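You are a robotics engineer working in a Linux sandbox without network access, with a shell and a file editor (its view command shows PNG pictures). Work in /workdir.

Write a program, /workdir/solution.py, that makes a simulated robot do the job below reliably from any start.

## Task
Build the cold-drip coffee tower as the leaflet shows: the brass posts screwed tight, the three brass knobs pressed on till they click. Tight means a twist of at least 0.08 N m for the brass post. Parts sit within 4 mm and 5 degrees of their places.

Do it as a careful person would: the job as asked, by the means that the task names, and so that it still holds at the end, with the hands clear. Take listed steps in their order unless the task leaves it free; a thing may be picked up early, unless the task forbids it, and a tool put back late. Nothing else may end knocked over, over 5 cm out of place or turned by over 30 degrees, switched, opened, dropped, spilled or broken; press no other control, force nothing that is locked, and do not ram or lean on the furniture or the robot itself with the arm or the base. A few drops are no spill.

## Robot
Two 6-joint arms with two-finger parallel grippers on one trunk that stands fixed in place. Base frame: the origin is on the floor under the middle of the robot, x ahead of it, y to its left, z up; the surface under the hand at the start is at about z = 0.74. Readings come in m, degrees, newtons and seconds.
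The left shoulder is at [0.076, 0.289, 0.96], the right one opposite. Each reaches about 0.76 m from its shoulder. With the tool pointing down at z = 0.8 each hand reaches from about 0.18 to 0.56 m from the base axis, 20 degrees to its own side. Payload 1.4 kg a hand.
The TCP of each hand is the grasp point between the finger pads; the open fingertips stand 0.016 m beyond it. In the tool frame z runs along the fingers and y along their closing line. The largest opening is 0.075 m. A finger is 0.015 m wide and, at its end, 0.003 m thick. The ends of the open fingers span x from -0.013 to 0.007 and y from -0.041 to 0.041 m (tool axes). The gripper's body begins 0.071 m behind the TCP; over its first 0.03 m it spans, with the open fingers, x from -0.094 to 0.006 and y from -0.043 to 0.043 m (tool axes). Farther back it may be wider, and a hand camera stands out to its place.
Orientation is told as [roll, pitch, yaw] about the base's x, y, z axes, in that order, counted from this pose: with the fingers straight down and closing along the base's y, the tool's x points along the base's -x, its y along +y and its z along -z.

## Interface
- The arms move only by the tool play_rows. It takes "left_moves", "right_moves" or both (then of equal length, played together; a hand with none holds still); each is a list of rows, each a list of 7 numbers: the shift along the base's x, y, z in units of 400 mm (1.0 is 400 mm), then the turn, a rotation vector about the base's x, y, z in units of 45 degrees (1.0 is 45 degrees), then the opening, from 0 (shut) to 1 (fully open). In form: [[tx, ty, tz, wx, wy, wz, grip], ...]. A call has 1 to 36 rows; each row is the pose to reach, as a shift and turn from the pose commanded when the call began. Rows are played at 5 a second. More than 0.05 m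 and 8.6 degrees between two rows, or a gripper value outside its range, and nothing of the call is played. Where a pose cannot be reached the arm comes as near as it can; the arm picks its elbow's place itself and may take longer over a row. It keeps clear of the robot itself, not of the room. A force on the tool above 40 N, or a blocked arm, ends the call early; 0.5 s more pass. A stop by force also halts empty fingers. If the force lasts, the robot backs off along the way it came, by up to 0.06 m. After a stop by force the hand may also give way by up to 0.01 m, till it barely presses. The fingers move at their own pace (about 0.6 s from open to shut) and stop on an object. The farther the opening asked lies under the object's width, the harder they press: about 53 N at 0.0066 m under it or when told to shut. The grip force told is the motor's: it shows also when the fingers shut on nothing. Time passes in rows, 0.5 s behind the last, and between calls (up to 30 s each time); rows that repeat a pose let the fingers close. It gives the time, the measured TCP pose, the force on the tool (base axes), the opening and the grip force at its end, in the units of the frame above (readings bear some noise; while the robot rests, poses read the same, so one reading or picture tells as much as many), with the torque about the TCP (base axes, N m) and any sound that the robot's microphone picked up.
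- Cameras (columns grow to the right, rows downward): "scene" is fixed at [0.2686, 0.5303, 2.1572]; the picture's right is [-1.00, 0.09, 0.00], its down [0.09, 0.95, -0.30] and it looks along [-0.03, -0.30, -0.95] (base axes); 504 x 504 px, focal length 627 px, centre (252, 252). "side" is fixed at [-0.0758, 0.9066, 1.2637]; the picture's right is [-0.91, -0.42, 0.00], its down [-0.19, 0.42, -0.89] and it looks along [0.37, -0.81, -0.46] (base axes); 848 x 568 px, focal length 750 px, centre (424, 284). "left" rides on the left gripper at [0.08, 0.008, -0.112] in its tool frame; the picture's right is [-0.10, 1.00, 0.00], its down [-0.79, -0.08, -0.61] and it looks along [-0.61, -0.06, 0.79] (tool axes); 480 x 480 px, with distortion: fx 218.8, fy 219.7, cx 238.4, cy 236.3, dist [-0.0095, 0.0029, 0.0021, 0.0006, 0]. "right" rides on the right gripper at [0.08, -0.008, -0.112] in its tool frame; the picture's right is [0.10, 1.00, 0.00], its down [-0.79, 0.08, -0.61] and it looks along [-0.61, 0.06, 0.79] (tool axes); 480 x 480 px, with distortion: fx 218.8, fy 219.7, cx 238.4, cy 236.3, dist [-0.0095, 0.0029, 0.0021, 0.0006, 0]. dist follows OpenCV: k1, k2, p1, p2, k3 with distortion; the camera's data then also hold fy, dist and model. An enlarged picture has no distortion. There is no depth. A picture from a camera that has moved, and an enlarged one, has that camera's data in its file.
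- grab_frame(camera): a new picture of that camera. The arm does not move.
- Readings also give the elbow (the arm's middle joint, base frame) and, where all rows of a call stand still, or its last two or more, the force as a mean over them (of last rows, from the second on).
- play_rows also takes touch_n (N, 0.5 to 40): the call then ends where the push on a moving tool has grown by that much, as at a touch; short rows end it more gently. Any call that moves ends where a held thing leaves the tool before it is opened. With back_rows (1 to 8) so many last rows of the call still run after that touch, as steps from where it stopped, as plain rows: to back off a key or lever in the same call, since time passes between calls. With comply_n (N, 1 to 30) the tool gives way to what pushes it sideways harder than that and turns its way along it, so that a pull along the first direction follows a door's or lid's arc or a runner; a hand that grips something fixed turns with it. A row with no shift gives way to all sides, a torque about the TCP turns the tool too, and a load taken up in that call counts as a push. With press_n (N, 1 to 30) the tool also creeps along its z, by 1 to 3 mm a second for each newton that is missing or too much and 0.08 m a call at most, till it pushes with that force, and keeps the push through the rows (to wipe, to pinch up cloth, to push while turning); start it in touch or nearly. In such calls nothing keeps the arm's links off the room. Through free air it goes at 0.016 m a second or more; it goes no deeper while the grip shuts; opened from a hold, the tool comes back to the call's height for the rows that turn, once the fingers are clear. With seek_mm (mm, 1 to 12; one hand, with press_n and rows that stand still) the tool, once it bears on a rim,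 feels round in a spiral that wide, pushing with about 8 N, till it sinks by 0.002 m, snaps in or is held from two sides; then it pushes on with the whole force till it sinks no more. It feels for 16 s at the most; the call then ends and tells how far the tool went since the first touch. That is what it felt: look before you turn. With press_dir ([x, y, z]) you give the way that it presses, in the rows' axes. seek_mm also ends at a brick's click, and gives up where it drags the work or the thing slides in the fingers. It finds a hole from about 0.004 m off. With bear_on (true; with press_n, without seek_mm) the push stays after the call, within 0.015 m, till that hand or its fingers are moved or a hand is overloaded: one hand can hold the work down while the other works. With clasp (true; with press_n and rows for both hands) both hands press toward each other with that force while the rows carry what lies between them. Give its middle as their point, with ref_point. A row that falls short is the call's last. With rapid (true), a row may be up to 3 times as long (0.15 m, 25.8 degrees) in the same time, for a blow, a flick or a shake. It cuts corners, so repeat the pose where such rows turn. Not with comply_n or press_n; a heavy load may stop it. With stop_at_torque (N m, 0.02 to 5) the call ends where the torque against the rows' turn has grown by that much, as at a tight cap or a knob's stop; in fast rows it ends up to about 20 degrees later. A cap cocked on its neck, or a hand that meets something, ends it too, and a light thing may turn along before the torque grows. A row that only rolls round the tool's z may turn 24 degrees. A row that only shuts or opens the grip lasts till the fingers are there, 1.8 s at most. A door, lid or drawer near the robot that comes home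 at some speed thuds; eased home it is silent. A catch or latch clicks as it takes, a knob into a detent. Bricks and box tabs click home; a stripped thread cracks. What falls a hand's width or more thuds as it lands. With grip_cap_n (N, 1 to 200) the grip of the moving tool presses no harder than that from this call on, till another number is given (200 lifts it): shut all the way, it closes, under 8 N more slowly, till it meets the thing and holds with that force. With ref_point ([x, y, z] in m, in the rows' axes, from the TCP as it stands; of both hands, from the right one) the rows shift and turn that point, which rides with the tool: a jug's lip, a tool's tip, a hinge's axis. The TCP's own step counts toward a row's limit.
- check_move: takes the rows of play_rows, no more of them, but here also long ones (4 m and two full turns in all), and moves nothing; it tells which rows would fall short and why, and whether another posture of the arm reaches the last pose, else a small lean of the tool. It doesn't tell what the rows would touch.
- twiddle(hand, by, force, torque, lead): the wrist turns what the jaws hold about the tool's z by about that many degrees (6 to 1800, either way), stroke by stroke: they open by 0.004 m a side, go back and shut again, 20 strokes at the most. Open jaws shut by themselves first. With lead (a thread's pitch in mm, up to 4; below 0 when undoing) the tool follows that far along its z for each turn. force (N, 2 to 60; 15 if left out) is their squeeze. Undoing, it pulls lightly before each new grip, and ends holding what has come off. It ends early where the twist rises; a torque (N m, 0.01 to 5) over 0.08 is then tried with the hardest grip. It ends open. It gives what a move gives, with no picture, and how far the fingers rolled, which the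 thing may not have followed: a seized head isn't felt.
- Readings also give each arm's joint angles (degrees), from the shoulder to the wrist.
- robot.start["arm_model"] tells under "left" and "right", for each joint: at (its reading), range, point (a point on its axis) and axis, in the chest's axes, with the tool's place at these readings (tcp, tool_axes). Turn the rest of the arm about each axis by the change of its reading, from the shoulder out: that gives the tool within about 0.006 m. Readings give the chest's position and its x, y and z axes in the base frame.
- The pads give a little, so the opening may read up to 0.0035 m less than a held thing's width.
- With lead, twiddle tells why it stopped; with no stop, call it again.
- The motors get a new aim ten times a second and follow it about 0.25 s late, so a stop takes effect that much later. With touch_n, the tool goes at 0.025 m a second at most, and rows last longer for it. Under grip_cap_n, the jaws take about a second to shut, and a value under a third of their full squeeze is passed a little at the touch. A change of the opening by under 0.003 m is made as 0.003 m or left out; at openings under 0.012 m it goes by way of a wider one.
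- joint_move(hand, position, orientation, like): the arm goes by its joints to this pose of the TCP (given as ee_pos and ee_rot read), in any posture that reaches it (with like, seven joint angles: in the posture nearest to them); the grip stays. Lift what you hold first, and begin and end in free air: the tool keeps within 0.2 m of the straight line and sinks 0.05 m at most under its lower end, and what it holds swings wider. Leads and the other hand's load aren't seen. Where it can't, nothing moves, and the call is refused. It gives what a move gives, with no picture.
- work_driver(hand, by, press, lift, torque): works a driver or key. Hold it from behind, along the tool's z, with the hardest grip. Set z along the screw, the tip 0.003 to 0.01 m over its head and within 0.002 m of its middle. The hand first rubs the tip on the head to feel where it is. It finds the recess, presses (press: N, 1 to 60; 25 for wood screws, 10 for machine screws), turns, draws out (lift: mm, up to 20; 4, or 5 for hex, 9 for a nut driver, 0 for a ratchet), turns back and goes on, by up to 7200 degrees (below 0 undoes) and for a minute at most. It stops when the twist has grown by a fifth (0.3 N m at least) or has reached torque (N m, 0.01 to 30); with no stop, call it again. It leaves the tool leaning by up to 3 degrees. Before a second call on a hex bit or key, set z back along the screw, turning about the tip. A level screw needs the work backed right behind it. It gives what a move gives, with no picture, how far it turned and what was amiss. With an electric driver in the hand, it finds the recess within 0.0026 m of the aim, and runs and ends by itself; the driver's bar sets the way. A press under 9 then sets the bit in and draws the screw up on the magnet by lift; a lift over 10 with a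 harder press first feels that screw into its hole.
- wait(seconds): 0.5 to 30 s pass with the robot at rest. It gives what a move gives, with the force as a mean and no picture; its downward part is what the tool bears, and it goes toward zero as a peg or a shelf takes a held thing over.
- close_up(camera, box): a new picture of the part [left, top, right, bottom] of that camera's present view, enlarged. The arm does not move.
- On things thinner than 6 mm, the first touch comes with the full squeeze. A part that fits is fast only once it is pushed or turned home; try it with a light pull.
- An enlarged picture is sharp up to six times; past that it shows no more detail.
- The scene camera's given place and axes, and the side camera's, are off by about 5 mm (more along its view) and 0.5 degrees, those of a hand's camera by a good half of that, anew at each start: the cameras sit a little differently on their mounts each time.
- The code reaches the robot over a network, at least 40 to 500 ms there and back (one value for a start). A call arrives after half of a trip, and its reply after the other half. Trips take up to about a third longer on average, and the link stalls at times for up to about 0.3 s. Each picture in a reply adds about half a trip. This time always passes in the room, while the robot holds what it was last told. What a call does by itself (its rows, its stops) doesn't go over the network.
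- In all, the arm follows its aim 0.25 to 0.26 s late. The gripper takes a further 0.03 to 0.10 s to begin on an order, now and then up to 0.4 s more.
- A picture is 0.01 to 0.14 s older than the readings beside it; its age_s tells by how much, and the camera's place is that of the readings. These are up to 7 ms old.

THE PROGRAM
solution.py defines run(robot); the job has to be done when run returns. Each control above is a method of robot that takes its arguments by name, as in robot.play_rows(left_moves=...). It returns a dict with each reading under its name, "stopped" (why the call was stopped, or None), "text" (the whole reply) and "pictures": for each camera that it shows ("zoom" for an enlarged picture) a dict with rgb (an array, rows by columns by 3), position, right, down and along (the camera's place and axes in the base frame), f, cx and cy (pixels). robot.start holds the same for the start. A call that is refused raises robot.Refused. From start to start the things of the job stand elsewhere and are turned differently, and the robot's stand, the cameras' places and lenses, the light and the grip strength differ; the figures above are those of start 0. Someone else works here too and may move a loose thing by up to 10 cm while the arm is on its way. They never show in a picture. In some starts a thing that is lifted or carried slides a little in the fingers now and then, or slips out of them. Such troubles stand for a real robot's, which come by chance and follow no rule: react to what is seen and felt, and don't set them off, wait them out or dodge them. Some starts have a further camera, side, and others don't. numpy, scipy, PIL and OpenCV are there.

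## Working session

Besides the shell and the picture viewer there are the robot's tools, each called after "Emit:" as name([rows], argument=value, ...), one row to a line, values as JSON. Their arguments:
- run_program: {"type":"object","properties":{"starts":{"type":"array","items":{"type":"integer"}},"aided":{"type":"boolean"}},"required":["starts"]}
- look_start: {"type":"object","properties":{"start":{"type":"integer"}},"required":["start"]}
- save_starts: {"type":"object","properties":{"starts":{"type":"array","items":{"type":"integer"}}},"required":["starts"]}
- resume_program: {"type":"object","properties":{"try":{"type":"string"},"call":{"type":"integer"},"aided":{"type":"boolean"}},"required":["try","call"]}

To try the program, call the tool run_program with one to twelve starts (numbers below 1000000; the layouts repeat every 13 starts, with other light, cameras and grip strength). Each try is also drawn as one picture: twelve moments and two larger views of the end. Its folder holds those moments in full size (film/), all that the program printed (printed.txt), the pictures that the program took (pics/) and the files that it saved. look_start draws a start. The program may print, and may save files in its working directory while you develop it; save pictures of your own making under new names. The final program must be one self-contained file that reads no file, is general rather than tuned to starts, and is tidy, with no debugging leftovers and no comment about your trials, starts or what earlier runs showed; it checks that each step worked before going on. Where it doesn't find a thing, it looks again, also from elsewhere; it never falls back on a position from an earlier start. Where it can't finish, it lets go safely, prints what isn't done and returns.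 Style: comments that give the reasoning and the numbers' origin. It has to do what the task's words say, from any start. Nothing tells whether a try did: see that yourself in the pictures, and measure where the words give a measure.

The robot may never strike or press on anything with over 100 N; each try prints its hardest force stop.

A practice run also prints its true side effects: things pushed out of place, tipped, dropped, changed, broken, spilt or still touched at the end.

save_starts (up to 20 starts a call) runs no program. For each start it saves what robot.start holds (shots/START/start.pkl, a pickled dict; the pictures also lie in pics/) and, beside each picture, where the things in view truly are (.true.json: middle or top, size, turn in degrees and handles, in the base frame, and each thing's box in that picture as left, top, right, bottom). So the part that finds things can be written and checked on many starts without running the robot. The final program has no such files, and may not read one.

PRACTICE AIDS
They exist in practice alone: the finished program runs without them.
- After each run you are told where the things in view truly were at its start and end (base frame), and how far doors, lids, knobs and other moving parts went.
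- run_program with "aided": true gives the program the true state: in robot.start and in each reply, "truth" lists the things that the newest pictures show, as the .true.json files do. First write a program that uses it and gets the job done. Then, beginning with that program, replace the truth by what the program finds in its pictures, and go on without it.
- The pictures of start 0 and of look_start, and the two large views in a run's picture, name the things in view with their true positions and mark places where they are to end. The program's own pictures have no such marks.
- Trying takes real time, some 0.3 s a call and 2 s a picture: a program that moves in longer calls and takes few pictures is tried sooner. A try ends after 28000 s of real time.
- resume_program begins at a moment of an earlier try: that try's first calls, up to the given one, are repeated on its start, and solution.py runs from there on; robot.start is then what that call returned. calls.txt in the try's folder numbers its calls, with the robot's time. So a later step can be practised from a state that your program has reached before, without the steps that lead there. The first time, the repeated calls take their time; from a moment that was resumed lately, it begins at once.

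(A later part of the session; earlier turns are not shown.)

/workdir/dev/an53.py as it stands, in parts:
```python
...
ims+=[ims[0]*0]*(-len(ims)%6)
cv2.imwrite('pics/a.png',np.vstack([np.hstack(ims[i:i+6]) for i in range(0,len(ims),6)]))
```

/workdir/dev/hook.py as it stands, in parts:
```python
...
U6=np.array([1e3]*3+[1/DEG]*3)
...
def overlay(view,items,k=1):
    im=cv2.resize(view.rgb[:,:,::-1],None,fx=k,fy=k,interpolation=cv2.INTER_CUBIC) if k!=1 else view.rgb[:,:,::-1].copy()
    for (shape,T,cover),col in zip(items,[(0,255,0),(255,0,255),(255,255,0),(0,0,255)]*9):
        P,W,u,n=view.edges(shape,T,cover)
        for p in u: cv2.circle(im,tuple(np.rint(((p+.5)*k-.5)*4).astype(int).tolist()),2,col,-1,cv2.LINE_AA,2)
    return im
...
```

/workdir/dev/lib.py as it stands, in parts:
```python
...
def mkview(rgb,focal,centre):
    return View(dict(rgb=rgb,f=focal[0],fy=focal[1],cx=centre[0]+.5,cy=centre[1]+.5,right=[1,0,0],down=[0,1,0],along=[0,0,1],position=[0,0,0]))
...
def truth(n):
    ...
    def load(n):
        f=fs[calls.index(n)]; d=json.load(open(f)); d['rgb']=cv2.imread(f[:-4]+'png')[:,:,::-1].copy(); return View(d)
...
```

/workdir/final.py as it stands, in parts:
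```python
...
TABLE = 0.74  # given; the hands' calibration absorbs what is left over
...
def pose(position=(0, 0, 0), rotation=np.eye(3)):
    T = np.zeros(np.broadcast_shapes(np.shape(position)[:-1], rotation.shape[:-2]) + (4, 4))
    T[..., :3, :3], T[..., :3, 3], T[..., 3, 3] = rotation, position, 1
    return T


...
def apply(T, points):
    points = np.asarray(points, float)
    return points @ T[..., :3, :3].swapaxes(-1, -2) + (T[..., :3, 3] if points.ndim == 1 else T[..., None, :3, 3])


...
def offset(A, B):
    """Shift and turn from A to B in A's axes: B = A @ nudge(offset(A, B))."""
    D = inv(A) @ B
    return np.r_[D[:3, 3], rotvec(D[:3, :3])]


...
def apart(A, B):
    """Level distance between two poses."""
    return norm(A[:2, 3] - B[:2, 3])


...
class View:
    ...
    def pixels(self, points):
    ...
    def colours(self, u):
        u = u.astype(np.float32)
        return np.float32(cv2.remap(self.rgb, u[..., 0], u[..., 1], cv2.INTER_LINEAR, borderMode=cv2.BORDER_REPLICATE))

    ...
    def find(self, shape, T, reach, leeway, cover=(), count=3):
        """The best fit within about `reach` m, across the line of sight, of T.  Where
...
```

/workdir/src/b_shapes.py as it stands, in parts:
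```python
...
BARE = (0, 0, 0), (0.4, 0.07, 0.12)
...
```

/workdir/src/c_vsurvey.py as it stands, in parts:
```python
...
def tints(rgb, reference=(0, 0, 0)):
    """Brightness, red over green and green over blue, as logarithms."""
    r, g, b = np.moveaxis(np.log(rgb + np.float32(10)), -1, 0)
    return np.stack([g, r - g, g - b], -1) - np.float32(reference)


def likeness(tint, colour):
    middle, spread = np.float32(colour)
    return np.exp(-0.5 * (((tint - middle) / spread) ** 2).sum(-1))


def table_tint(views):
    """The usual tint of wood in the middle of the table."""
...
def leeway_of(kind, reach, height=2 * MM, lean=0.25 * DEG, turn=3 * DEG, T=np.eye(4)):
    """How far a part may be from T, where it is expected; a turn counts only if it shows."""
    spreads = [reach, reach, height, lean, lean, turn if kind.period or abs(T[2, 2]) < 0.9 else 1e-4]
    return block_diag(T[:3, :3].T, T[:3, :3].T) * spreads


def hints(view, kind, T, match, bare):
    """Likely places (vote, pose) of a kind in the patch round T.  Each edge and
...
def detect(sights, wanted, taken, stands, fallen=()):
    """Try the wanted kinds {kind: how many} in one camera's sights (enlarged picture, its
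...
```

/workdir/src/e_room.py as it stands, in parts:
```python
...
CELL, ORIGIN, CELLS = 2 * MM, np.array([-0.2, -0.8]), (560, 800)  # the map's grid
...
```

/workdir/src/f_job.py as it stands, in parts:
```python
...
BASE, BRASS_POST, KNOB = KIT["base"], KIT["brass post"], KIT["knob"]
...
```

Emit:
run_program(starts=[115,116,117,118,119,120,121,122,123,124,125,126])

```text
start 115: the program ran to its end; ended at 1399 s after 904 calls; force stops 0; side effects: none; picture: runs/030_start115/film.png
truly, at the start (base frame, m): tower base middle [0.446, 0.15, 0.754], turned -95.0 degrees; black post middle [0.34, 0.398, 0.799], turned -91.0 degrees; black post middle [0.339, 0.346, 0.799], turned -91.0 degrees; black post middle [0.339, 0.294, 0.799], turned -91.0 degrees; dark shelf middle [0.564, 0.339, 0.745], turned -63.0 degrees; pale shelf middle [0.532, 0.567, 0.745], turned 27.0 degrees; glass carafe middle [0.401, 0.024, 0.774], turned -180.0 degrees; grounds cup middle [0.595, 0.01, 0.764], turned -18.0 degrees; drip screen middle [0.592, -0.086, 0.75], turned 34.0 degrees; blue water tank middle [0.544, -0.212, 0.779], turned -109.0 degrees; tank lid middle [0.431, -0.228, 0.755], turned 178.0 degrees; brass post middle [0.396, 0.397, 0.81], turned -91.0 degrees; brass knob middle [0.324, -0.033, 0.75], turned 71.0 degrees; brass post middle [0.395, 0.345, 0.81], turned -91.0 degrees; brass knob middle [0.335, 0.07, 0.75], turned -30.0 degrees; brass post middle [0.395, 0.293, 0.81], turned -91.0 degrees
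truly, at the end (base frame, m): tower base middle [0.446, 0.15, 0.754], turned -95.0 degrees; black post middle [0.405, 0.205, 0.903], turned -126.0 degrees; black post middle [0.491, 0.146, 0.903], turned -105.0 degrees; black post middle [0.396, 0.102, 0.903], turned -115.0 degrees; dark shelf middle [0.446, 0.149, 0.853], turned -95.0 degrees; pale shelf middle [0.446, 0.15, 0.935], turned -95.0 degrees; glass carafe middle [0.43, 0.152, 0.792], turned 92.0 degrees; grounds cup middle [0.432, 0.151, 0.864], turned 7.0 degrees; drip screen middle [0.432, 0.151, 0.887], turned 67.0 degrees; blue water tank middle [0.431, 0.153, 0.961], turned -65.0 degrees; tank lid middle [0.431, 0.152, 1.008], turned -149.0 degrees; brass post middle [0.397, 0.102, 0.814], turned -117.0 degrees; brass knob middle [0.491, 0.146, 0.95], turned 106.0 degrees; brass post middle [0.405, 0.205, 0.814], turned -116.0 degrees; brass knob middle [0.396, 0.102, 0.95], turned -17.0 degrees; brass post middle [0.491, 0.146, 0.814], turned -112.0 degrees
DONE 1389.2 setbacks 0

start 116: the program ran to its end; ended at 1608 s after 961 calls; force stops 0; side effects: none; picture: runs/030_start116/film.png
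truly, at the start (base frame, m): tower base middle [0.44, -0.093, 0.754], turned -166.0 degrees; black post middle [0.316, 0.195, 0.799], turned -94.0 degrees; black post middle [0.312, 0.143, 0.799], turned -94.0 degrees; black post middle [0.309, 0.091, 0.799], turned -94.0 degrees; dark shelf middle [0.481, 0.1, 0.745], turned 99.0 degrees; pale shelf middle [0.51, 0.264, 0.745], turned -171.0 degrees; glass carafe middle [0.421, -0.239, 0.774], turned 151.0 degrees; grounds cup middle [0.542, -0.253, 0.764], turned -80.0 degrees; drip screen middle [0.565, -0.471, 0.75], turned -125.0 degrees; blue water tank middle [0.334, -0.465, 0.779], turned 105.0 degrees; tank lid middle [0.37, -0.34, 0.755], turned 52.0 degrees; brass post middle [0.372, 0.191, 0.81], turned -94.0 degrees; brass knob middle [0.588, -0.11, 0.75], turned -157.0 degrees; brass post middle [0.368, 0.139, 0.81], turned -94.0 degrees; brass knob middle [0.521, -0.326, 0.75], turned 110.0 degrees; brass post middle [0.365, 0.087, 0.81], turned -94.0 degrees
truly, at the end (base frame, m): tower base middle [0.44, -0.092, 0.754], turned -166.0 degrees; black post middle [0.378, -0.061, 0.903], turned -120.0 degrees; black post middle [0.45, -0.136, 0.903], turned -152.0 degrees; black post middle [0.479, -0.036, 0.903], turned -110.0 degrees; dark shelf middle [0.421, -0.074, 0.853], turned 74.0 degrees; pale shelf middle [0.439, -0.092, 0.935], turned -166.0 degrees; glass carafe middle [0.435, -0.079, 0.792], turned 123.0 degrees; grounds cup middle [0.437, -0.078, 0.864], turned -67.0 degrees; drip screen middle [0.438, -0.077, 0.887], turned -91.0 degrees; blue water tank middle [0.437, -0.077, 0.961], turned 178.0 degrees; tank lid middle [0.437, -0.077, 1.008], turned 96.0 degrees; brass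 post middle [0.378, -0.061, 0.814], turned -151.0 degrees; brass knob middle [0.378, -0.061, 0.95], turned -173.0 degrees; brass post middle [0.45, -0.136, 0.814], turned -137.0 degrees; brass knob middle [0.479, -0.036, 0.95], turned 142.0 degrees; brass post middle [0.479, -0.036, 0.814], turned -130.0 degrees
DONE 1592.7 setbacks 0

start 117: the program ran to its end; ended at 1602 s after 1060 calls; force stops 0; side effects: none; picture: runs/030_start117/film.png
truly, at the start (base frame, m): tower base middle [0.308, -0.094, 0.754], turned 64.0 degrees; black post middle [0.188, 0.302, 0.799], turned -92.0 degrees; black post middle [0.186, 0.25, 0.799], turned -92.0 degrees; black post middle [0.185, 0.198, 0.799], turned -92.0 degrees; dark shelf middle [0.37, 0.17, 0.745], turned -176.0 degrees; pale shelf middle [0.286, 0.441, 0.745], turned 53.0 degrees; glass carafe middle [0.236, -0.331, 0.774], turned 2.0 degrees; grounds cup middle [0.45, -0.286, 0.764], turned -176.0 degrees; drip screen middle [0.197, 0.055, 0.75], turned 93.0 degrees; blue water tank middle [0.406, -0.392, 0.779], turned -61.0 degrees; tank lid middle [0.333, -0.257, 0.755], turned -114.0 degrees; brass post middle [0.244, 0.301, 0.81], turned -92.0 degrees; brass knob middle [0.33, 0.051, 0.75], turned 123.0 degrees; brass post middle [0.242, 0.249, 0.81], turned -92.0 degrees; brass knob middle [0.187, -0.199, 0.75], turned -114.0 degrees; brass post middle [0.241, 0.197, 0.81], turned -92.0 degrees
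truly, at the end (base frame, m): tower base middle [0.308, -0.094, 0.754], turned 63.0 degrees; black post middle [0.372, -0.069, 0.903], turned 100.0 degrees; black post middle [0.268, -0.074, 0.903], turned -40.0 degrees; black post middle [0.324, -0.161, 0.903], turned -179.0 degrees; dark shelf middle [0.321, -0.117, 0.853], turned -177.0 degrees; pale shelf middle [0.333, -0.094, 0.935], turned -57.0 degrees; glass carafe middle [0.32, -0.102, 0.792], turned 27.0 degrees; grounds cup middle [0.32, -0.102, 0.864], turned -124.0 degrees; drip screen middle [0.32, -0.103, 0.887], turned 26.0 degrees; blue water tank middle [0.32, -0.102, 0.961], turned -9.0 degrees; tank lid middle [0.321, -0.101, 1.008], turned -132.0 degrees; brass post middle [0.268, -0.074, 0.814], turned 160.0 degrees; brass knob middle [0.372, -0.069, 0.95], turned 126.0 degrees; brass post middle [0.324, -0.161, 0.814], turned -178.0 degrees; brass knob middle [0.268, -0.074, 0.95], turned -12.0 degrees; brass post middle [0.372, -0.069, 0.814], turned -150.0 degrees
Setback: the carafe is not where it was.
DONE 1589.5 setbacks 1

start 118: the program ran to its end; ended at 1663 s after 1009 calls; force stops 0; side effects: none; picture: runs/030_start118/film.png
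truly, at the start (base frame, m): tower base middle [0.403, 0.066, 0.754], turned 22.0 degrees; black post middle [0.394, 0.329, 0.799], turned -96.0 degrees; black post middle [0.389, 0.277, 0.799], turned -96.0 degrees; black post middle [0.384, 0.225, 0.799], turned -96.0 degrees; dark shelf middle [0.614, 0.216, 0.745], turned -69.0 degrees; pale shelf middle [0.636, 0.39, 0.745], turned -84.0 degrees; glass carafe middle [0.646, -0.049, 0.774], turned 85.0 degrees; grounds cup middle [0.553, -0.002, 0.764], turned -71.0 degrees; drip screen middle [0.486, -0.355, 0.75], turned 105.0 degrees; blue water tank middle [0.478, -0.152, 0.779], turned -49.0 degrees; tank lid middle [0.551, -0.264, 0.755], turned 121.0 degrees; brass post middle [0.45, 0.323, 0.81], turned -96.0 degrees; brass knob middle [0.658, -0.201, 0.75], turned 4.0 degrees; brass post middle [0.445, 0.272, 0.81], turned -96.0 degrees; brass knob middle [0.577, -0.073, 0.75], turned 61.0 degrees; brass post middle [0.44, 0.22, 0.81], turned -96.0 degrees
truly, at the end (base frame, m): tower base middle [0.404, 0.07, 0.754], turned 18.0 degrees; black post middle [0.467, 0.043, 0.903], turned -128.0 degrees; black post middle [0.39, 0.112, 0.903], turned -148.0 degrees; black post middle [0.368, 0.011, 0.903], turned -128.0 degrees; dark shelf middle [0.422, 0.052, 0.853], turned -102.0 degrees; pale shelf middle [0.423, 0.052, 0.935], turned -102.0 degrees; glass carafe middle [0.408, 0.056, 0.793], turned 70.0 degrees; grounds cup middle [0.409, 0.054, 0.864], turned -74.0 degrees; drip screen middle [0.41, 0.055, 0.887], turned 163.0 degrees; blue water tank middle [0.408, 0.056, 0.961], turned -21.0 degrees; tank lid middle [0.408, 0.055, 1.008], turned 170.0 degrees; brass post middle [0.467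, 0.043, 0.814], turned -109.0 degrees; brass knob middle [0.368, 0.011, 0.95], turned 41.0 degrees; brass post middle [0.39, 0.113, 0.814], turned -103.0 degrees; brass knob middle [0.467, 0.043, 0.95], turned 108.0 degrees; brass post middle [0.368, 0.011, 0.814], turned -124.0 degrees
DONE 1650.3 setbacks 0

start 119: the program ran to its end; ended at 1508 s after 1007 calls; force stops 0; side effects: none; picture: runs/030_start119/film.png
truly, at the start (base frame, m): tower base middle [0.434, -0.037, 0.754], turned 67.0 degrees; black post middle [0.346, 0.254, 0.799], turned -115.0 degrees; black post middle [0.324, 0.207, 0.799], turned -115.0 degrees; black post middle [0.302, 0.16, 0.799], turned -115.0 degrees; dark shelf middle [0.549, 0.176, 0.745], turned 171.0 degrees; pale shelf middle [0.534, 0.347, 0.745], turned 148.0 degrees; glass carafe middle [0.34, -0.352, 0.774], turned 107.0 degrees; grounds cup middle [0.477, -0.201, 0.764], turned -159.0 degrees; drip screen middle [0.344, -0.197, 0.75], turned 87.0 degrees; blue water tank middle [0.574, -0.249, 0.779], turned -180.0 degrees; tank lid middle [0.512, -0.378, 0.755], turned 84.0 degrees; brass post middle [0.397, 0.23, 0.81], turned -115.0 degrees; brass knob middle [0.582, -0.065, 0.75], turned -3.0 degrees; brass post middle [0.375, 0.183, 0.81], turned -115.0 degrees; brass knob middle [0.294, -0.086, 0.75], turned 71.0 degrees; brass post middle [0.352, 0.136, 0.81], turned -115.0 degrees
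truly, at the end (base frame, m): tower base middle [0.433, -0.037, 0.754], turned 67.0 degrees; black post middle [0.392, -0.019, 0.903], turned -148.0 degrees; black post middle [0.454, -0.102, 0.903], turned -149.0 degrees; black post middle [0.495, -0.006, 0.903], turned -140.0 degrees; dark shelf middle [0.448, -0.058, 0.853], turned -173.0 degrees; pale shelf middle [0.434, -0.037, 0.935], turned 67.0 degrees; glass carafe middle [0.447, -0.043, 0.792], turned 145.0 degrees; grounds cup middle [0.447, -0.042, 0.864], turned -131.0 degrees; drip screen middle [0.449, -0.041, 0.887], turned 105.0 degrees; blue water tank middle [0.449, -0.043, 0.961], turned -153.0 degrees; tank lid middle [0.449, -0.043, 1.008], turned 131.0 degrees; brass post middle [0.392, -0.019, 0.814], turned -146.0 degrees; brass knob middle [0.454, -0.102, 0.95], turned -13.0 degrees; brass post middle [0.455, -0.102, 0.814], turned -147.0 degrees; brass knob middle [0.495, -0.006, 0.95], turned 108.0 degrees; brass post middle [0.495, -0.006, 0.814], turned -148.0 degrees
DONE 1497.5 setbacks 0

start 120: the program ran to its end; ended at 1620 s after 1215 calls; force stops 0; side effects: none; picture: runs/030_start120/film.png
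truly, at the start (base frame, m): tower base middle [0.494, 0.058, 0.754], turned -94.0 degrees; black post middle [0.421, 0.315, 0.799], turned -100.0 degrees; black post middle [0.413, 0.263, 0.799], turned -100.0 degrees; black post middle [0.404, 0.212, 0.799], turned -100.0 degrees; dark shelf middle [0.637, 0.236, 0.745], turned -80.0 degrees; pale shelf middle [0.62, 0.447, 0.745], turned -157.0 degrees; glass carafe middle [0.627, 0.011, 0.774], turned -62.0 degrees; grounds cup middle [0.486, -0.317, 0.764], turned 130.0 degrees; drip screen middle [0.624, -0.161, 0.75], turned 112.0 degrees; blue water tank middle [0.47, -0.182, 0.779], turned 97.0 degrees; tank lid middle [0.37, -0.273, 0.755], turned -81.0 degrees; brass post middle [0.477, 0.305, 0.81], turned -100.0 degrees; brass knob middle [0.498, -0.082, 0.75], turned -56.0 degrees; brass post middle [0.468, 0.254, 0.81], turned -100.0 degrees; brass knob middle [0.355, -0.024, 0.75], turned -52.0 degrees; brass post middle [0.459, 0.203, 0.81], turned -100.0 degrees
truly, at the end (base frame, m): tower base middle [0.485, 0.053, 0.754], turned -100.0 degrees; black post middle [0.529, 0.044, 0.903], turned -107.0 degrees; black post middle [0.431, 0.009, 0.903], turned -139.0 degrees; black post middle [0.45, 0.112, 0.903], turned -117.0 degrees; dark shelf middle [0.485, 0.053, 0.853], turned -100.0 degrees; pale shelf middle [0.46, 0.043, 0.935], turned 140.0 degrees; glass carafe middle [0.469, 0.056, 0.793], turned -80.0 degrees; grounds cup middle [0.471, 0.057, 0.864], turned -177.0 degrees; drip screen middle [0.472, 0.058, 0.887], turned 114.0 degrees; blue water tank middle [0.47, 0.056, 0.961], turned 119.0 degrees; tank lid middle [0.47, 0.055, 1.008], turned -48.0 degrees; brass post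 middle [0.431, 0.01, 0.814], turned -135.0 degrees; brass knob middle [0.431, 0.009, 0.95], turned -15.0 degrees; brass post middle [0.529, 0.045, 0.814], turned -118.0 degrees; brass knob middle [0.45, 0.112, 0.95], turned -30.0 degrees; brass post middle [0.45, 0.112, 0.814], turned -118.0 degrees
Setback: the base is not to be seen.
DONE 1610.6 setbacks 1

start 121: the program ran to its end; ended at 1653 s after 973 calls; force stops 0; side effects: none; picture: runs/030_start121/film.png
truly, at the start (base frame, m): tower base middle [0.41, -0.037, 0.754], turned 9.0 degrees; black post middle [0.385, 0.211, 0.799], turned -113.0 degrees; black post middle [0.365, 0.163, 0.799], turned -113.0 degrees; black post middle [0.345, 0.115, 0.799], turned -113.0 degrees; dark shelf middle [0.605, 0.134, 0.745], turned -74.0 degrees; pale shelf middle [0.598, 0.325, 0.745], turned 95.0 degrees; glass carafe middle [0.579, -0.439, 0.774], turned 22.0 degrees; grounds cup middle [0.484, -0.19, 0.764], turned -79.0 degrees; drip screen middle [0.612, -0.166, 0.75], turned 146.0 degrees; blue water tank middle [0.544, -0.289, 0.779], turned -135.0 degrees; tank lid middle [0.425, -0.291, 0.755], turned -19.0 degrees; brass post middle [0.437, 0.189, 0.81], turned -113.0 degrees; brass knob middle [0.586, -0.027, 0.75], turned 61.0 degrees; brass post middle [0.417, 0.141, 0.81], turned -113.0 degrees; brass knob middle [0.452, -0.436, 0.75], turned 18.0 degrees; brass post middle [0.397, 0.093, 0.81], turned -113.0 degrees
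truly, at the end (base frame, m): tower base middle [0.407, -0.038, 0.754], turned 9.0 degrees; black post middle [0.362, -0.091, 0.903], turned -142.0 degrees; black post middle [0.4, 0.006, 0.903], turned -112.0 degrees; black post middle [0.466, -0.075, 0.903], turned -133.0 degrees; dark shelf middle [0.423, -0.059, 0.853], turned -111.0 degrees; pale shelf middle [0.407, -0.038, 0.935], turned 9.0 degrees; glass carafe middle [0.409, -0.053, 0.792], turned 71.0 degrees; grounds cup middle [0.409, -0.052, 0.864], turned -50.0 degrees; drip screen middle [0.411, -0.052, 0.887], turned 165.0 degrees; blue water tank middle [0.409, -0.053, 0.961], turned -106.0 degrees; tank lid middle [0.409, -0.053, 1.008], turned 10.0 degrees; brass post middle [0.363, -0.09, 0.814], turned -129.0 degrees; brass knob middle [0.362, -0.091, 0.95], turned 30.0 degrees; brass post middle [0.401, 0.007, 0.814], turned -144.0 degrees; brass knob middle [0.4, 0.006, 0.95], turned 77.0 degrees; brass post middle [0.465, -0.075, 0.814], turned -145.0 degrees
DONE 1637.1 setbacks 0

start 122: the program ran to its end; ended at 1803 s after 941 calls; force stops 0; side effects: none; picture: runs/030_start122/film.png
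truly, at the start (base frame, m): tower base middle [0.407, -0.062, 0.754], turned 131.0 degrees; black post middle [0.394, 0.203, 0.799], turned -91.0 degrees; black post middle [0.393, 0.151, 0.799], turned -91.0 degrees; black post middle [0.391, 0.099, 0.799], turned -91.0 degrees; dark shelf middle [0.604, 0.008, 0.745], turned -111.0 degrees; pale shelf middle [0.578, 0.255, 0.745], turned -108.0 degrees; glass carafe middle [0.633, -0.234, 0.774], turned 36.0 degrees; grounds cup middle [0.485, -0.261, 0.764], turned 24.0 degrees; drip screen middle [0.429, -0.345, 0.75], turned 75.0 degrees; blue water tank middle [0.622, -0.457, 0.779], turned 84.0 degrees; tank lid middle [0.452, -0.472, 0.755], turned -16.0 degrees; brass post middle [0.45, 0.201, 0.81], turned -91.0 degrees; brass knob middle [0.37, -0.303, 0.75], turned 108.0 degrees; brass post middle [0.449, 0.149, 0.81], turned -91.0 degrees; brass knob middle [0.607, -0.309, 0.75], turned 61.0 degrees; brass post middle [0.447, 0.097, 0.81], turned -91.0 degrees
truly, at the end (base frame, m): tower base middle [0.407, -0.063, 0.754], turned 130.0 degrees; black post middle [0.373, -0.092, 0.903], turned -132.0 degrees; black post middle [0.409, 0.006, 0.903], turned -71.0 degrees; black post middle [0.475, -0.075, 0.903], turned -122.0 degrees; dark shelf middle [0.432, -0.059, 0.853], turned -110.0 degrees; pale shelf middle [0.433, -0.059, 0.935], turned -110.0 degrees; glass carafe middle [0.418, -0.054, 0.792], turned 56.0 degrees; grounds cup middle [0.418, -0.055, 0.864], turned 55.0 degrees; drip screen middle [0.419, -0.054, 0.887], turned 115.0 degrees; blue water tank middle [0.42, -0.054, 0.961], turned 144.0 degrees; tank lid middle [0.42, -0.054, 1.008], turned 34.0 degrees; brass post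 middle [0.409, 0.006, 0.814], turned -103.0 degrees; brass knob middle [0.373, -0.092, 0.95], turned 148.0 degrees; brass post middle [0.373, -0.091, 0.814], turned -132.0 degrees; brass knob middle [0.409, 0.006, 0.95], turned 101.0 degrees; brass post middle [0.475, -0.074, 0.814], turned -133.0 degrees
DONE 1789.5 setbacks 0

start 123: the program ran to its end; ended at 1656 s after 1172 calls; force stops 0; side effects: none; picture: runs/030_start123/film.png
truly, at the start (base frame, m): tower base middle [0.375, -0.078, 0.754], turned 131.0 degrees; black post middle [0.267, 0.24, 0.799], turned -89.0 degrees; black post middle [0.268, 0.188, 0.799], turned -89.0 degrees; black post middle [0.27, 0.136, 0.799], turned -89.0 degrees; dark shelf middle [0.429, 0.194, 0.745], turned -84.0 degrees; pale shelf middle [0.479, 0.362, 0.745], turned 4.0 degrees; glass carafe middle [0.553, -0.186, 0.774], turned -82.0 degrees; grounds cup middle [0.519, -0.29, 0.764], turned 40.0 degrees; drip screen middle [0.526, -0.008, 0.75], turned -154.0 degrees; blue water tank middle [0.457, -0.414, 0.779], turned -23.0 degrees; tank lid middle [0.325, -0.329, 0.755], turned -68.0 degrees; brass post middle [0.323, 0.241, 0.81], turned -89.0 degrees; brass knob middle [0.403, 0.071, 0.75], turned -85.0 degrees; brass post middle [0.324, 0.189, 0.81], turned -89.0 degrees; brass knob middle [0.435, -0.305, 0.75], turned -13.0 degrees; brass post middle [0.326, 0.137, 0.81], turned -89.0 degrees
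truly, at the end (base frame, m): tower base middle [0.373, -0.078, 0.754], turned 130.0 degrees; black post middle [0.339, -0.107, 0.903], turned -129.0 degrees; black post middle [0.375, -0.009, 0.903], turned -91.0 degrees; black post middle [0.441, -0.089, 0.903], turned -125.0 degrees; dark shelf middle [0.398, -0.074, 0.853], turned -110.0 degrees; pale shelf middle [0.399, -0.074, 0.935], turned -110.0 degrees; glass carafe middle [0.384, -0.069, 0.793], turned -72.0 degrees; grounds cup middle [0.384, -0.069, 0.864], turned 80.0 degrees; drip screen middle [0.384, -0.07, 0.887], turned -174.0 degrees; blue water tank middle [0.385, -0.068, 0.961], turned 27.0 degrees; tank lid middle [0.386, -0.068, 1.008], turned 14.0 degrees; brass post middle [0.374, -0.009, 0.814], turned -129.0 degrees; brass knob middle [0.375, -0.009, 0.95], turned -97.0 degrees; brass post middle [0.338, -0.107, 0.814], turned -123.0 degrees; brass knob middle [0.441, -0.089, 0.95], turned 19.0 degrees; brass post middle [0.441, -0.089, 0.814], turned -135.0 degrees
Setback: the dark shelf is not where it was.
Setback: the right hand has lost what it held.
DONE 1646.0 setbacks 2

start 124: the program ran to its end; ended at 1489 s after 936 calls; force stops 0; side effects: none; picture: runs/030_start124/film.png
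truly, at the start (base frame, m): tower base middle [0.378, -0.16, 0.754], turned 173.0 degrees; black post middle [0.295, 0.149, 0.799], turned -84.0 degrees; black post middle [0.3, 0.097, 0.799], turned -84.0 degrees; black post middle [0.305, 0.046, 0.799], turned -84.0 degrees; dark shelf middle [0.491, 0.043, 0.745], turned 89.0 degrees; pale shelf middle [0.507, 0.231, 0.745], turned 23.0 degrees; glass carafe middle [0.512, -0.108, 0.774], turned 89.0 degrees; grounds cup middle [0.274, -0.444, 0.764], turned 54.0 degrees; drip screen middle [0.474, -0.387, 0.75], turned -168.0 degrees; blue water tank middle [0.561, -0.212, 0.779], turned -157.0 degrees; tank lid middle [0.546, -0.477, 0.755], turned -11.0 degrees; brass post middle [0.35, 0.155, 0.81], turned -84.0 degrees; brass knob middle [0.351, -0.359, 0.75], turned 71.0 degrees; brass post middle [0.355, 0.103, 0.81], turned -84.0 degrees; brass knob middle [0.329, -0.007, 0.75], turned 136.0 degrees; brass post middle [0.36, 0.051, 0.81], turned -84.0 degrees
truly, at the end (base frame, m): tower base middle [0.377, -0.161, 0.754], turned 172.0 degrees; black post middle [0.332, -0.11, 0.903], turned -112.0 degrees; black post middle [0.371, -0.206, 0.903], turned -152.0 degrees; black post middle [0.435, -0.124, 0.903], turned -123.0 degrees; dark shelf middle [0.367, -0.138, 0.853], turned 52.0 degrees; pale shelf middle [0.393, -0.142, 0.935], turned -68.0 degrees; glass carafe middle [0.378, -0.147, 0.792], turned 145.0 degrees; grounds cup middle [0.379, -0.147, 0.864], turned 146.0 degrees; drip screen middle [0.379, -0.146, 0.887], turned -126.0 degrees; blue water tank middle [0.38, -0.149, 0.961], turned -145.0 degrees; tank lid middle [0.38, -0.148, 1.008], turned 40.0 degrees; brass post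 middle [0.332, -0.11, 0.814], turned -123.0 degrees; brass knob middle [0.435, -0.124, 0.95], turned 113.0 degrees; brass post middle [0.371, -0.206, 0.814], turned -131.0 degrees; brass knob middle [0.332, -0.11, 0.95], turned 156.0 degrees; brass post middle [0.435, -0.124, 0.814], turned -141.0 degrees
DONE 1479.3 setbacks 0

start 125: the program ran to its end; ended at 1651 s after 1140 calls; force stops 0; side effects: none; picture: runs/030_start125/film.png
truly, at the start (base frame, m): tower base middle [0.481, -0.019, 0.754], turned 4.0 degrees; black post middle [0.413, 0.307, 0.799], turned -81.0 degrees; black post middle [0.421, 0.255, 0.799], turned -81.0 degrees; black post middle [0.43, 0.204, 0.799], turned -81.0 degrees; dark shelf middle [0.609, 0.153, 0.745], turned -69.0 degrees; pale shelf middle [0.617, 0.375, 0.745], turned -116.0 degrees; glass carafe middle [0.652, -0.103, 0.774], turned -76.0 degrees; grounds cup middle [0.419, -0.228, 0.764], turned 70.0 degrees; drip screen middle [0.557, -0.163, 0.75], turned 172.0 degrees; blue water tank middle [0.641, -0.33, 0.779], turned -12.0 degrees; tank lid middle [0.575, -0.238, 0.755], turned -174.0 degrees; brass post middle [0.469, 0.315, 0.81], turned -81.0 degrees; brass knob middle [0.417, 0.133, 0.75], turned 173.0 degrees; brass post middle [0.477, 0.264, 0.81], turned -81.0 degrees; brass knob middle [0.452, -0.141, 0.75], turned -157.0 degrees; brass post middle [0.485, 0.213, 0.81], turned -81.0 degrees
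truly, at the end (base frame, m): tower base middle [0.482, -0.021, 0.754], turned 0.0 degrees; black post middle [0.482, 0.024, 0.903], turned -120.0 degrees; black post middle [0.43, -0.067, 0.903], turned -120.0 degrees; black post middle [0.534, -0.066, 0.903], turned -140.0 degrees; dark shelf middle [0.481, -0.021, 0.853], turned 0.0 degrees; pale shelf middle [0.469, -0.044, 0.935], turned 120.0 degrees; glass carafe middle [0.481, -0.037, 0.792], turned -73.0 degrees; drip screen middle [0.482, -0.035, 0.887], turned -157.0 degrees; blue water tank middle [0.481, -0.036, 0.961], turned 19.0 degrees; tank lid middle [0.482, -0.036, 1.008], turned -143.0 degrees; brass post middle [0.534, -0.066, 0.814], turned -130.0 degrees; brass knob middle [0.534, -0.066, 0.95], turned 142.0 degrees; brass post middle [0.482, 0.024, 0.814], turned -102.0 degrees; brass knob middle [0.43, -0.067, 0.95], turned -176.0 degrees; brass post middle [0.43, -0.066, 0.814], turned -124.0 degrees; brass knob middle [0.482, 0.024, 0.95], turned 71.0 degrees
Setback: the screen is not where it was.
DONE 1641.0 setbacks 1

start 126: the program ran to its end; ended at 1712 s after 1088 calls; force stops 0; side effects: none; picture: runs/030_start126/film.png
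truly, at the start (base frame, m): tower base middle [0.537, -0.046, 0.754], turned -98.0 degrees; black post middle [0.401, 0.305, 0.799], turned -93.0 degrees; black post middle [0.398, 0.253, 0.799], turned -93.0 degrees; black post middle [0.396, 0.202, 0.799], turned -93.0 degrees; dark shelf middle [0.572, 0.171, 0.745], turned -91.0 degrees; pale shelf middle [0.566, 0.345, 0.745], turned -89.0 degrees; glass carafe middle [0.602, -0.221, 0.774], turned -48.0 degrees; grounds cup middle [0.417, -0.239, 0.764], turned -151.0 degrees; drip screen middle [0.401, -0.047, 0.75], turned -3.0 degrees; blue water tank middle [0.574, -0.31, 0.779], turned 8.0 degrees; tank lid middle [0.482, -0.399, 0.755], turned 36.0 degrees; brass post middle [0.456, 0.303, 0.81], turned -93.0 degrees; brass knob middle [0.648, -0.014, 0.75], turned 124.0 degrees; brass post middle [0.454, 0.251, 0.81], turned -93.0 degrees; brass knob middle [0.374, 0.011, 0.75], turned 115.0 degrees; brass post middle [0.452, 0.199, 0.81], turned -93.0 degrees
truly, at the end (base frame, m): tower base middle [0.536, -0.046, 0.754], turned -98.0 degrees; black post middle [0.499, 0.011, 0.903], turned -131.0 degrees; black post middle [0.484, -0.092, 0.903], turned -129.0 degrees; black post middle [0.581, -0.053, 0.903], turned -129.0 degrees; dark shelf middle [0.536, -0.047, 0.853], turned -98.0 degrees; pale shelf middle [0.536, -0.047, 0.935], turned -98.0 degrees; glass carafe middle [0.52, -0.045, 0.792], turned 23.0 degrees; grounds cup middle [0.52, -0.044, 0.864], turned -119.0 degrees; drip screen middle [0.522, -0.044, 0.887], turned 9.0 degrees; blue water tank middle [0.521, -0.044, 0.961], turned 41.0 degrees; tank lid middle [0.522, -0.044, 1.008], turned 89.0 degrees; brass post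 middle [0.498, 0.011, 0.814], turned -104.0 degrees; brass knob middle [0.484, -0.092, 0.95], turned 137.0 degrees; brass post middle [0.484, -0.092, 0.814], turned -121.0 degrees; brass knob middle [0.581, -0.053, 0.95], turned 118.0 degrees; brass post middle [0.58, -0.053, 0.814], turned -140.0 degrees
DONE 1696.7 setbacks 0
```

```bash
cd /workdir; grep -n "!!\|found base\|calibrated" runs/030_start120/log.txt | head -20; grep -c "!! STOPPED" runs/030*/log.txt | tr '\n' ' '; grep "SLID\|in the way\|ASTRAY" runs/030*/log.txt | cut -c1-150
```

```text
33:[85 60] !! SETBACK TowerLost('the base is not to be seen')
51:[165 137] found base [474.19  63.84 754.5 ] lean 0 yaw 0 [(0.77, True)]
76:[193 222] calibrated left [-16.88 -12.82  -3.58] [-2.03 -1.27 -0.1  -1.02  0.55 -2.09] [-0.11  1.27  1.08  0.14  0.15  0.17] [-0.17 -0.06]
86:[219 283] calibrated right [-9.42 -6.06 -2.  ] [ 1.47 -0.68 -0.73 -2.86  0.19 -4.  ] [-0.31 -1.   -1.13  0.03  0.17  0.08] [-0.28 -0.04]
516:[1047 1393] !! HEARD snap
542:[1086 1439] !! HEARD snap
575:[1132 1503] !! HEARD snap
runs/030_start115/log.txt:0 runs/030_start116/log.txt:0 runs/030_start117/log.txt:0 runs/030_start118/log.txt:0 runs/030_start119/log.txt:0 runs/030_start120/log.txt:0 runs/030_start121/log.txt:0 runs/030_start122/log.txt:0 runs/030_start123/log.txt:1 runs/030_start124/log.txt:0 runs/030_start125/log.txt:0 runs/030_start126/log.txt:1 runs/030_start123/log.txt:[726 1093] !! SLID 0.55 0.71 [  0.74  -0.07 -26.39  -0.21  -0.99   0.  ]
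```

View /workdir/runs/030_start120/film.png

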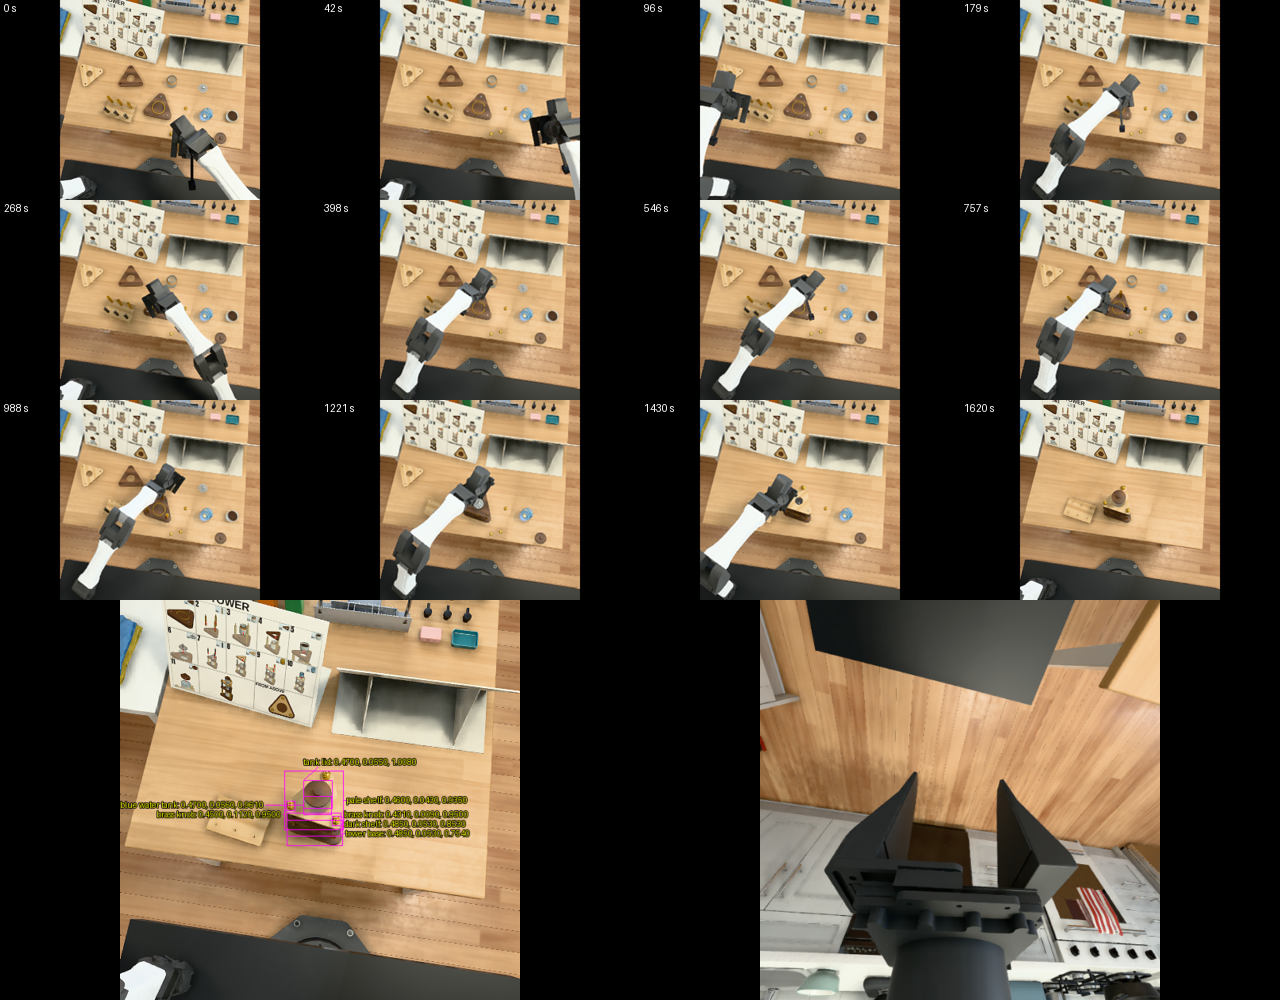

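```bash
cd /workdir; sed -n 1,76p runs/030_start120/log.txt | grep -v travel | cut -c1-110 | awk 'NR%1==0' | head -60; cat > dev/an74.py <<'E'
exec(open('/workdir/dev/lib.py').read())
def cams(f):
    out=[]
    for c in pickle.load(open(f,'rb')):
        s=[]
        for rgb,focal,centre,P,p in c:
            v=mkview(rgb,focal,centre); v.rgb=rgb; v.pose=P; s.append((v,p))
        out.append(s)
    return out
if __name__=='__main__':
    run=sys.argv[1]; C=cams(f'runs/{run}/{sys.argv[2]}.pkl'); tb=[T for k,T in truth(int(run.split('start')[1])) if k=='base'][0]
    for s in C:
        table=table_tint([v for v,_ in s]); print('table',table)
        for m,T,k,v in detect(s,{BASE:1},[],np.full(CELLS,TABLE)):
            own=tints(v.colours(v.pixels(apply(inv(v.pose)@T,BASE.probes))[None])[0],table)
            print(' %.2f'%m,'off %.0f'%(apart(T,tb)*1e3),np.median(own,0))
        for v,p in s:
            if (abs(p-tb[:3,3])[:,:2].max(1)<.1).any():
                print('  true tint',np.median(tints(v.colours(v.pixels(apply(inv(v.pose)@tb,BASE.probes))[None])[0],table),0))
E
python3 dev/an74.py 030_start120 cams0
```

```text
[10 4] found brass post [485.98 302.18 810.  ] lean 0 yaw 0 [(0.57, False)]
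[10 4] found brass post [477.25 250.94 810.  ] lean 0 yaw 0 [(0.53, False)]
[10 4] found brass post [468.14 199.54 810.  ] lean 0 yaw 0 [(0.5, False)]
[10 4] found black post [430.88 311.47 799.  ] lean 0 yaw 0 [(0.44, False)]
[10 4] found black post [422.13 260.3  799.  ] lean 0 yaw 0 [(0.38, False)]
[10 4] found lid [490.22  56.08 755.  ] lean 0 yaw 0 [(0.36, False)]
[10 4] found screen [ 631.7  -163.97  750.5 ] lean 0 yaw 0 [(0.34, False)]
[10 4] found black post [413.29 209.03 799.  ] lean 0 yaw 0 [(0.29, False)]
[85 60] found brass post [456.28 194.04 810.  ] lean 0 yaw 0 [(0.96, True)]
[85 60] found brass post [461.69 245.99 810.  ] lean 0 yaw 0 [(0.83, True)]
[85 60] found black post [401.95 319.19 799.  ] lean 0 yaw 0 [(0.76, True)]
[85 60] found brass post [453.95 311.78 810.  ] lean 0 yaw 0 [(0.73, True)]
[85 60] found black post [396.08 268.49 799.  ] lean 0 yaw 0 [(0.72, True)]
[85 60] found dark shelf [616.9  229.63 745.  ] lean 0 yaw 0 [(0.69, True)]
[85 60] found black post [389.77 217.56 799.  ] lean 0 yaw 0 [(0.67, True)]
[85 60] found pale shelf [586.27 472.14 745.  ] lean 0 yaw 0 [(0.59, True)]
[85 60] found lid [471.76  68.78 755.  ] lean 0 yaw 0 [(0.55, True)]
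[85 60] found knob [369.38 -58.14 750.  ] lean 0 yaw 0 [(0.55, True)]
[85 60] found knob [349.31 -13.97 750.  ] lean 0 yaw 0 [(0.47, True)]
[85 60] found screen [ 596.77 -131.75  750.5 ] lean 0 yaw 0 [(0.46, True)]
[85 60] found knob [543.1  282.73 750.  ] lean 0 yaw 0 [(0.45, True)]
[85 60] found tank [ 459.23 -171.8   779.  ] lean 0 yaw 0 [(0.33, True)]
[85 60] found cup [ 454.8  -328.29  764.  ] lean 0 yaw 0 [(0.32, True)]
[85 60] found carafe [587.53  36.66 774.5 ] lean 0 yaw 0 [(0.3, True)]
[85 60] !! SETBACK TowerLost('the base is not to be seen')
[93 60] found brass post [485.97 302.18 810.  ] lean 0 yaw 0 [(0.57, False)]
[93 60] found brass post [477.26 250.96 810.  ] lean 0 yaw 0 [(0.53, False)]
[93 60] found brass post [468.16 199.56 810.  ] lean 0 yaw 0 [(0.5, False)]
[93 60] found black post [430.89 311.48 799.  ] lean 0 yaw 0 [(0.44, False)]
[93 60] found black post [422.14 260.3  799.  ] lean 0 yaw 0 [(0.38, False)]
[93 60] found lid [490.21  56.08 755.  ] lean 0 yaw 0 [(0.36, False)]
[93 60] found screen [ 631.69 -163.97  750.5 ] lean 0 yaw 0 [(0.34, False)]
[93 60] found black post [413.29 209.02 799.  ] lean 0 yaw 0 [(0.28, False)]
[165 137] found dark shelf [625.33 228.58 745.  ] lean 0 yaw 0 [(0.84, True)]
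[165 137] found base [474.19  63.84 754.5 ] lean 0 yaw 0 [(0.77, True)]
[165 137] found black post [405.8  315.67 799.  ] lean 0 yaw 0 [(0.74, True)]
[165 137] found brass post [455.19 203.76 810.  ] lean 0 yaw 0 [(0.74, True)]
[165 137] found brass post [458.02 308.66 810.  ] lean 0 yaw 0 [(0.71, True)]
[165 137] found brass post [455.79 257.53 810.  ] lean 0 yaw 0 [(0.69, True)]
[165 137] found black post [399.41 264.79 799.  ] lean 0 yaw 0 [(0.67, True)]
[165 137] found knob [353.52 -18.98 750.  ] lean 0 yaw 0 [(0.65, True)]
[165 137] found knob [495.86 -69.21 750.  ] lean 0 yaw 0 [(0.61, True)]
[165 137] found black post [392.89 213.95 799.  ] lean 0 yaw 0 [(0.61, True)]
[165 137] found lid [ 348.63 -274.06  755.  ] lean 0 yaw 0 [(0.6, True)]
[165 137] found screen [ 620.84 -140.11  750.5 ] lean 0 yaw 0 [(0.6, True)]
[165 137] found knob [361.62 -65.75 750.  ] lean 0 yaw 0 [(0.6, True)]
[165 137] found pale shelf [604.81 454.84 745.  ] lean 0 yaw 0 [(0.57, True)]
[165 137] found tank [ 473.82 -169.36  779.  ] lean 0 yaw 0 [(0.38, True)]
[165 137] found cup [ 458.97 -322.73  764.  ] lean 0 yaw 0 [(0.35, True)]
[165 137] found carafe [594.89  29.98 774.5 ] lean 0 yaw 0 [(0.29, True)]
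[193 222] calibrated left [-16.88 -12.82  -3.58] [-2.03 -1.27 -0.1  -1.02  0.55 -2.09] [-0.11  1.27  1.08  0.1
table [5.25 0.2  0.37]
 0.15 off 46 [-0.3   0.07 -0.02]
 0.13 off 49 [-0.29  0.06 -0.03]
 0.08 off 260 [-0.27  0.11  0.02]
 0.10 off 236 [-0.34  0.11  0.01]
 0.10 off 236 [-0.34  0.11  0.01]
  true tint [-0.34  0.05 -0.06]
  true tint [-0.35  0.05 -0.06]
table [4.96 0.21 0.32]
 0.47 off 22 [-0.61  0.05 -0.08]
 0.46 off 17 [-0.47  0.01 -0.1 ]
 0.31 off 23 [-0.33  0.01 -0.11]
 0.18 off 225 [-0.5   0.09  0.01]
 0.12 off 194 [-0.6   0.1   0.01]
  true tint [-0.51  0.01 -0.07]
  true tint [-0.44 -0.   -0.07]
  true tint [-0.33  0.01 -0.09]
  true tint [-0.49  0.03 -0.06]
table [5.18 0.21 0.35]
 0.37 off 31 [-0.73  0.11  0.05]
 0.17 off 126 [-0.54  0.09  0.01]
 0.20 off 107 [-0.52  0.08 -0.  ]
 0.15 off 132 [-0.55  0.09 -0.01]
 0.16 off 91 [-0.62  0.09  0.01]
  true tint [-0.71  0.06  0.05]
  true tint [0.1 0.  0. ]
```

```bash
cd /workdir; cat > dev/an75.py <<'E'
exec(open('/workdir/dev/an74.py').read().split("if __name__")[0])
run=sys.argv[1]; C=cams(f'runs/{run}/cams0.pkl'); tb=[T for k,T in truth(int(run.split('start')[1])) if k=='base'][0]
ims=[]
for v,p in C[0]:
    if (abs(p-tb[:3,3])[:,:2].max(1)<.1).any():
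        table=table_tint([v for v,_ in C[0]]); tint=tints(v.rgb,table)
        hs=sorted([h for q in p for h in hints(v,BASE,pose(q),likeness(tint,BASE.colour),likeness(tint,BARE))],key=lambda h:-h[0])
        print(v.size,v.focal,[(round(float(h[0]),3),((h[1][:2,3]-tb[:2,3])*1e3).round()) for h in hs[:8]])
        f=v.find(BASE.shape,inv(v.pose)@tb,.03,leeway_of(BASE,.02)); print('true fit',f.score,offset(tb,v.pose@f.T)*U6)
        ims+= [overlay(v,[(BASE.shape,f.T,())]),cv2.cvtColor(np.uint8(255*likeness(tint,BASE.colour)),cv2.COLOR_GRAY2BGR)]
cv2.imwrite('pics/a.png',np.vstack([np.hstack(ims[k:k+2]) for k in range(0,len(ims),2)]))
E
python3 dev/an75.py 030_start120
```

```text
[504 504] [1224.4 1224.4] [(0.139, array([-15.,  47.])), (0.095, array([-173.,  199.])), (0.086, array([-173.,   99.])), (0.086, array([-173.,   99.])), (0.083, array([-173.,  121.])), (0.081, array([-175.,   95.])), (0.081, array([-175.,  119.])), (0.081, array([-175.,   97.]))]
true fit 0.7735354169768387 [ 8.54 -2.46  0.17  0.06 -0.03 -0.12]
[504 504] [1335.7 1335.7] [(0.146, array([-13.,  45.])), (0.139, array([187., 179.])), (0.135, array([145., 185.])), (0.135, array([145., 185.])), (0.128, array([153., 153.])), (0.121, array([121., 201.])), (0.12, array([49., -5.])), (0.12, array([145., 143.]))]
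true fit 0.773780773477413 [ 8.44 -2.4   0.26  0.06 -0.01 -0.18]
```

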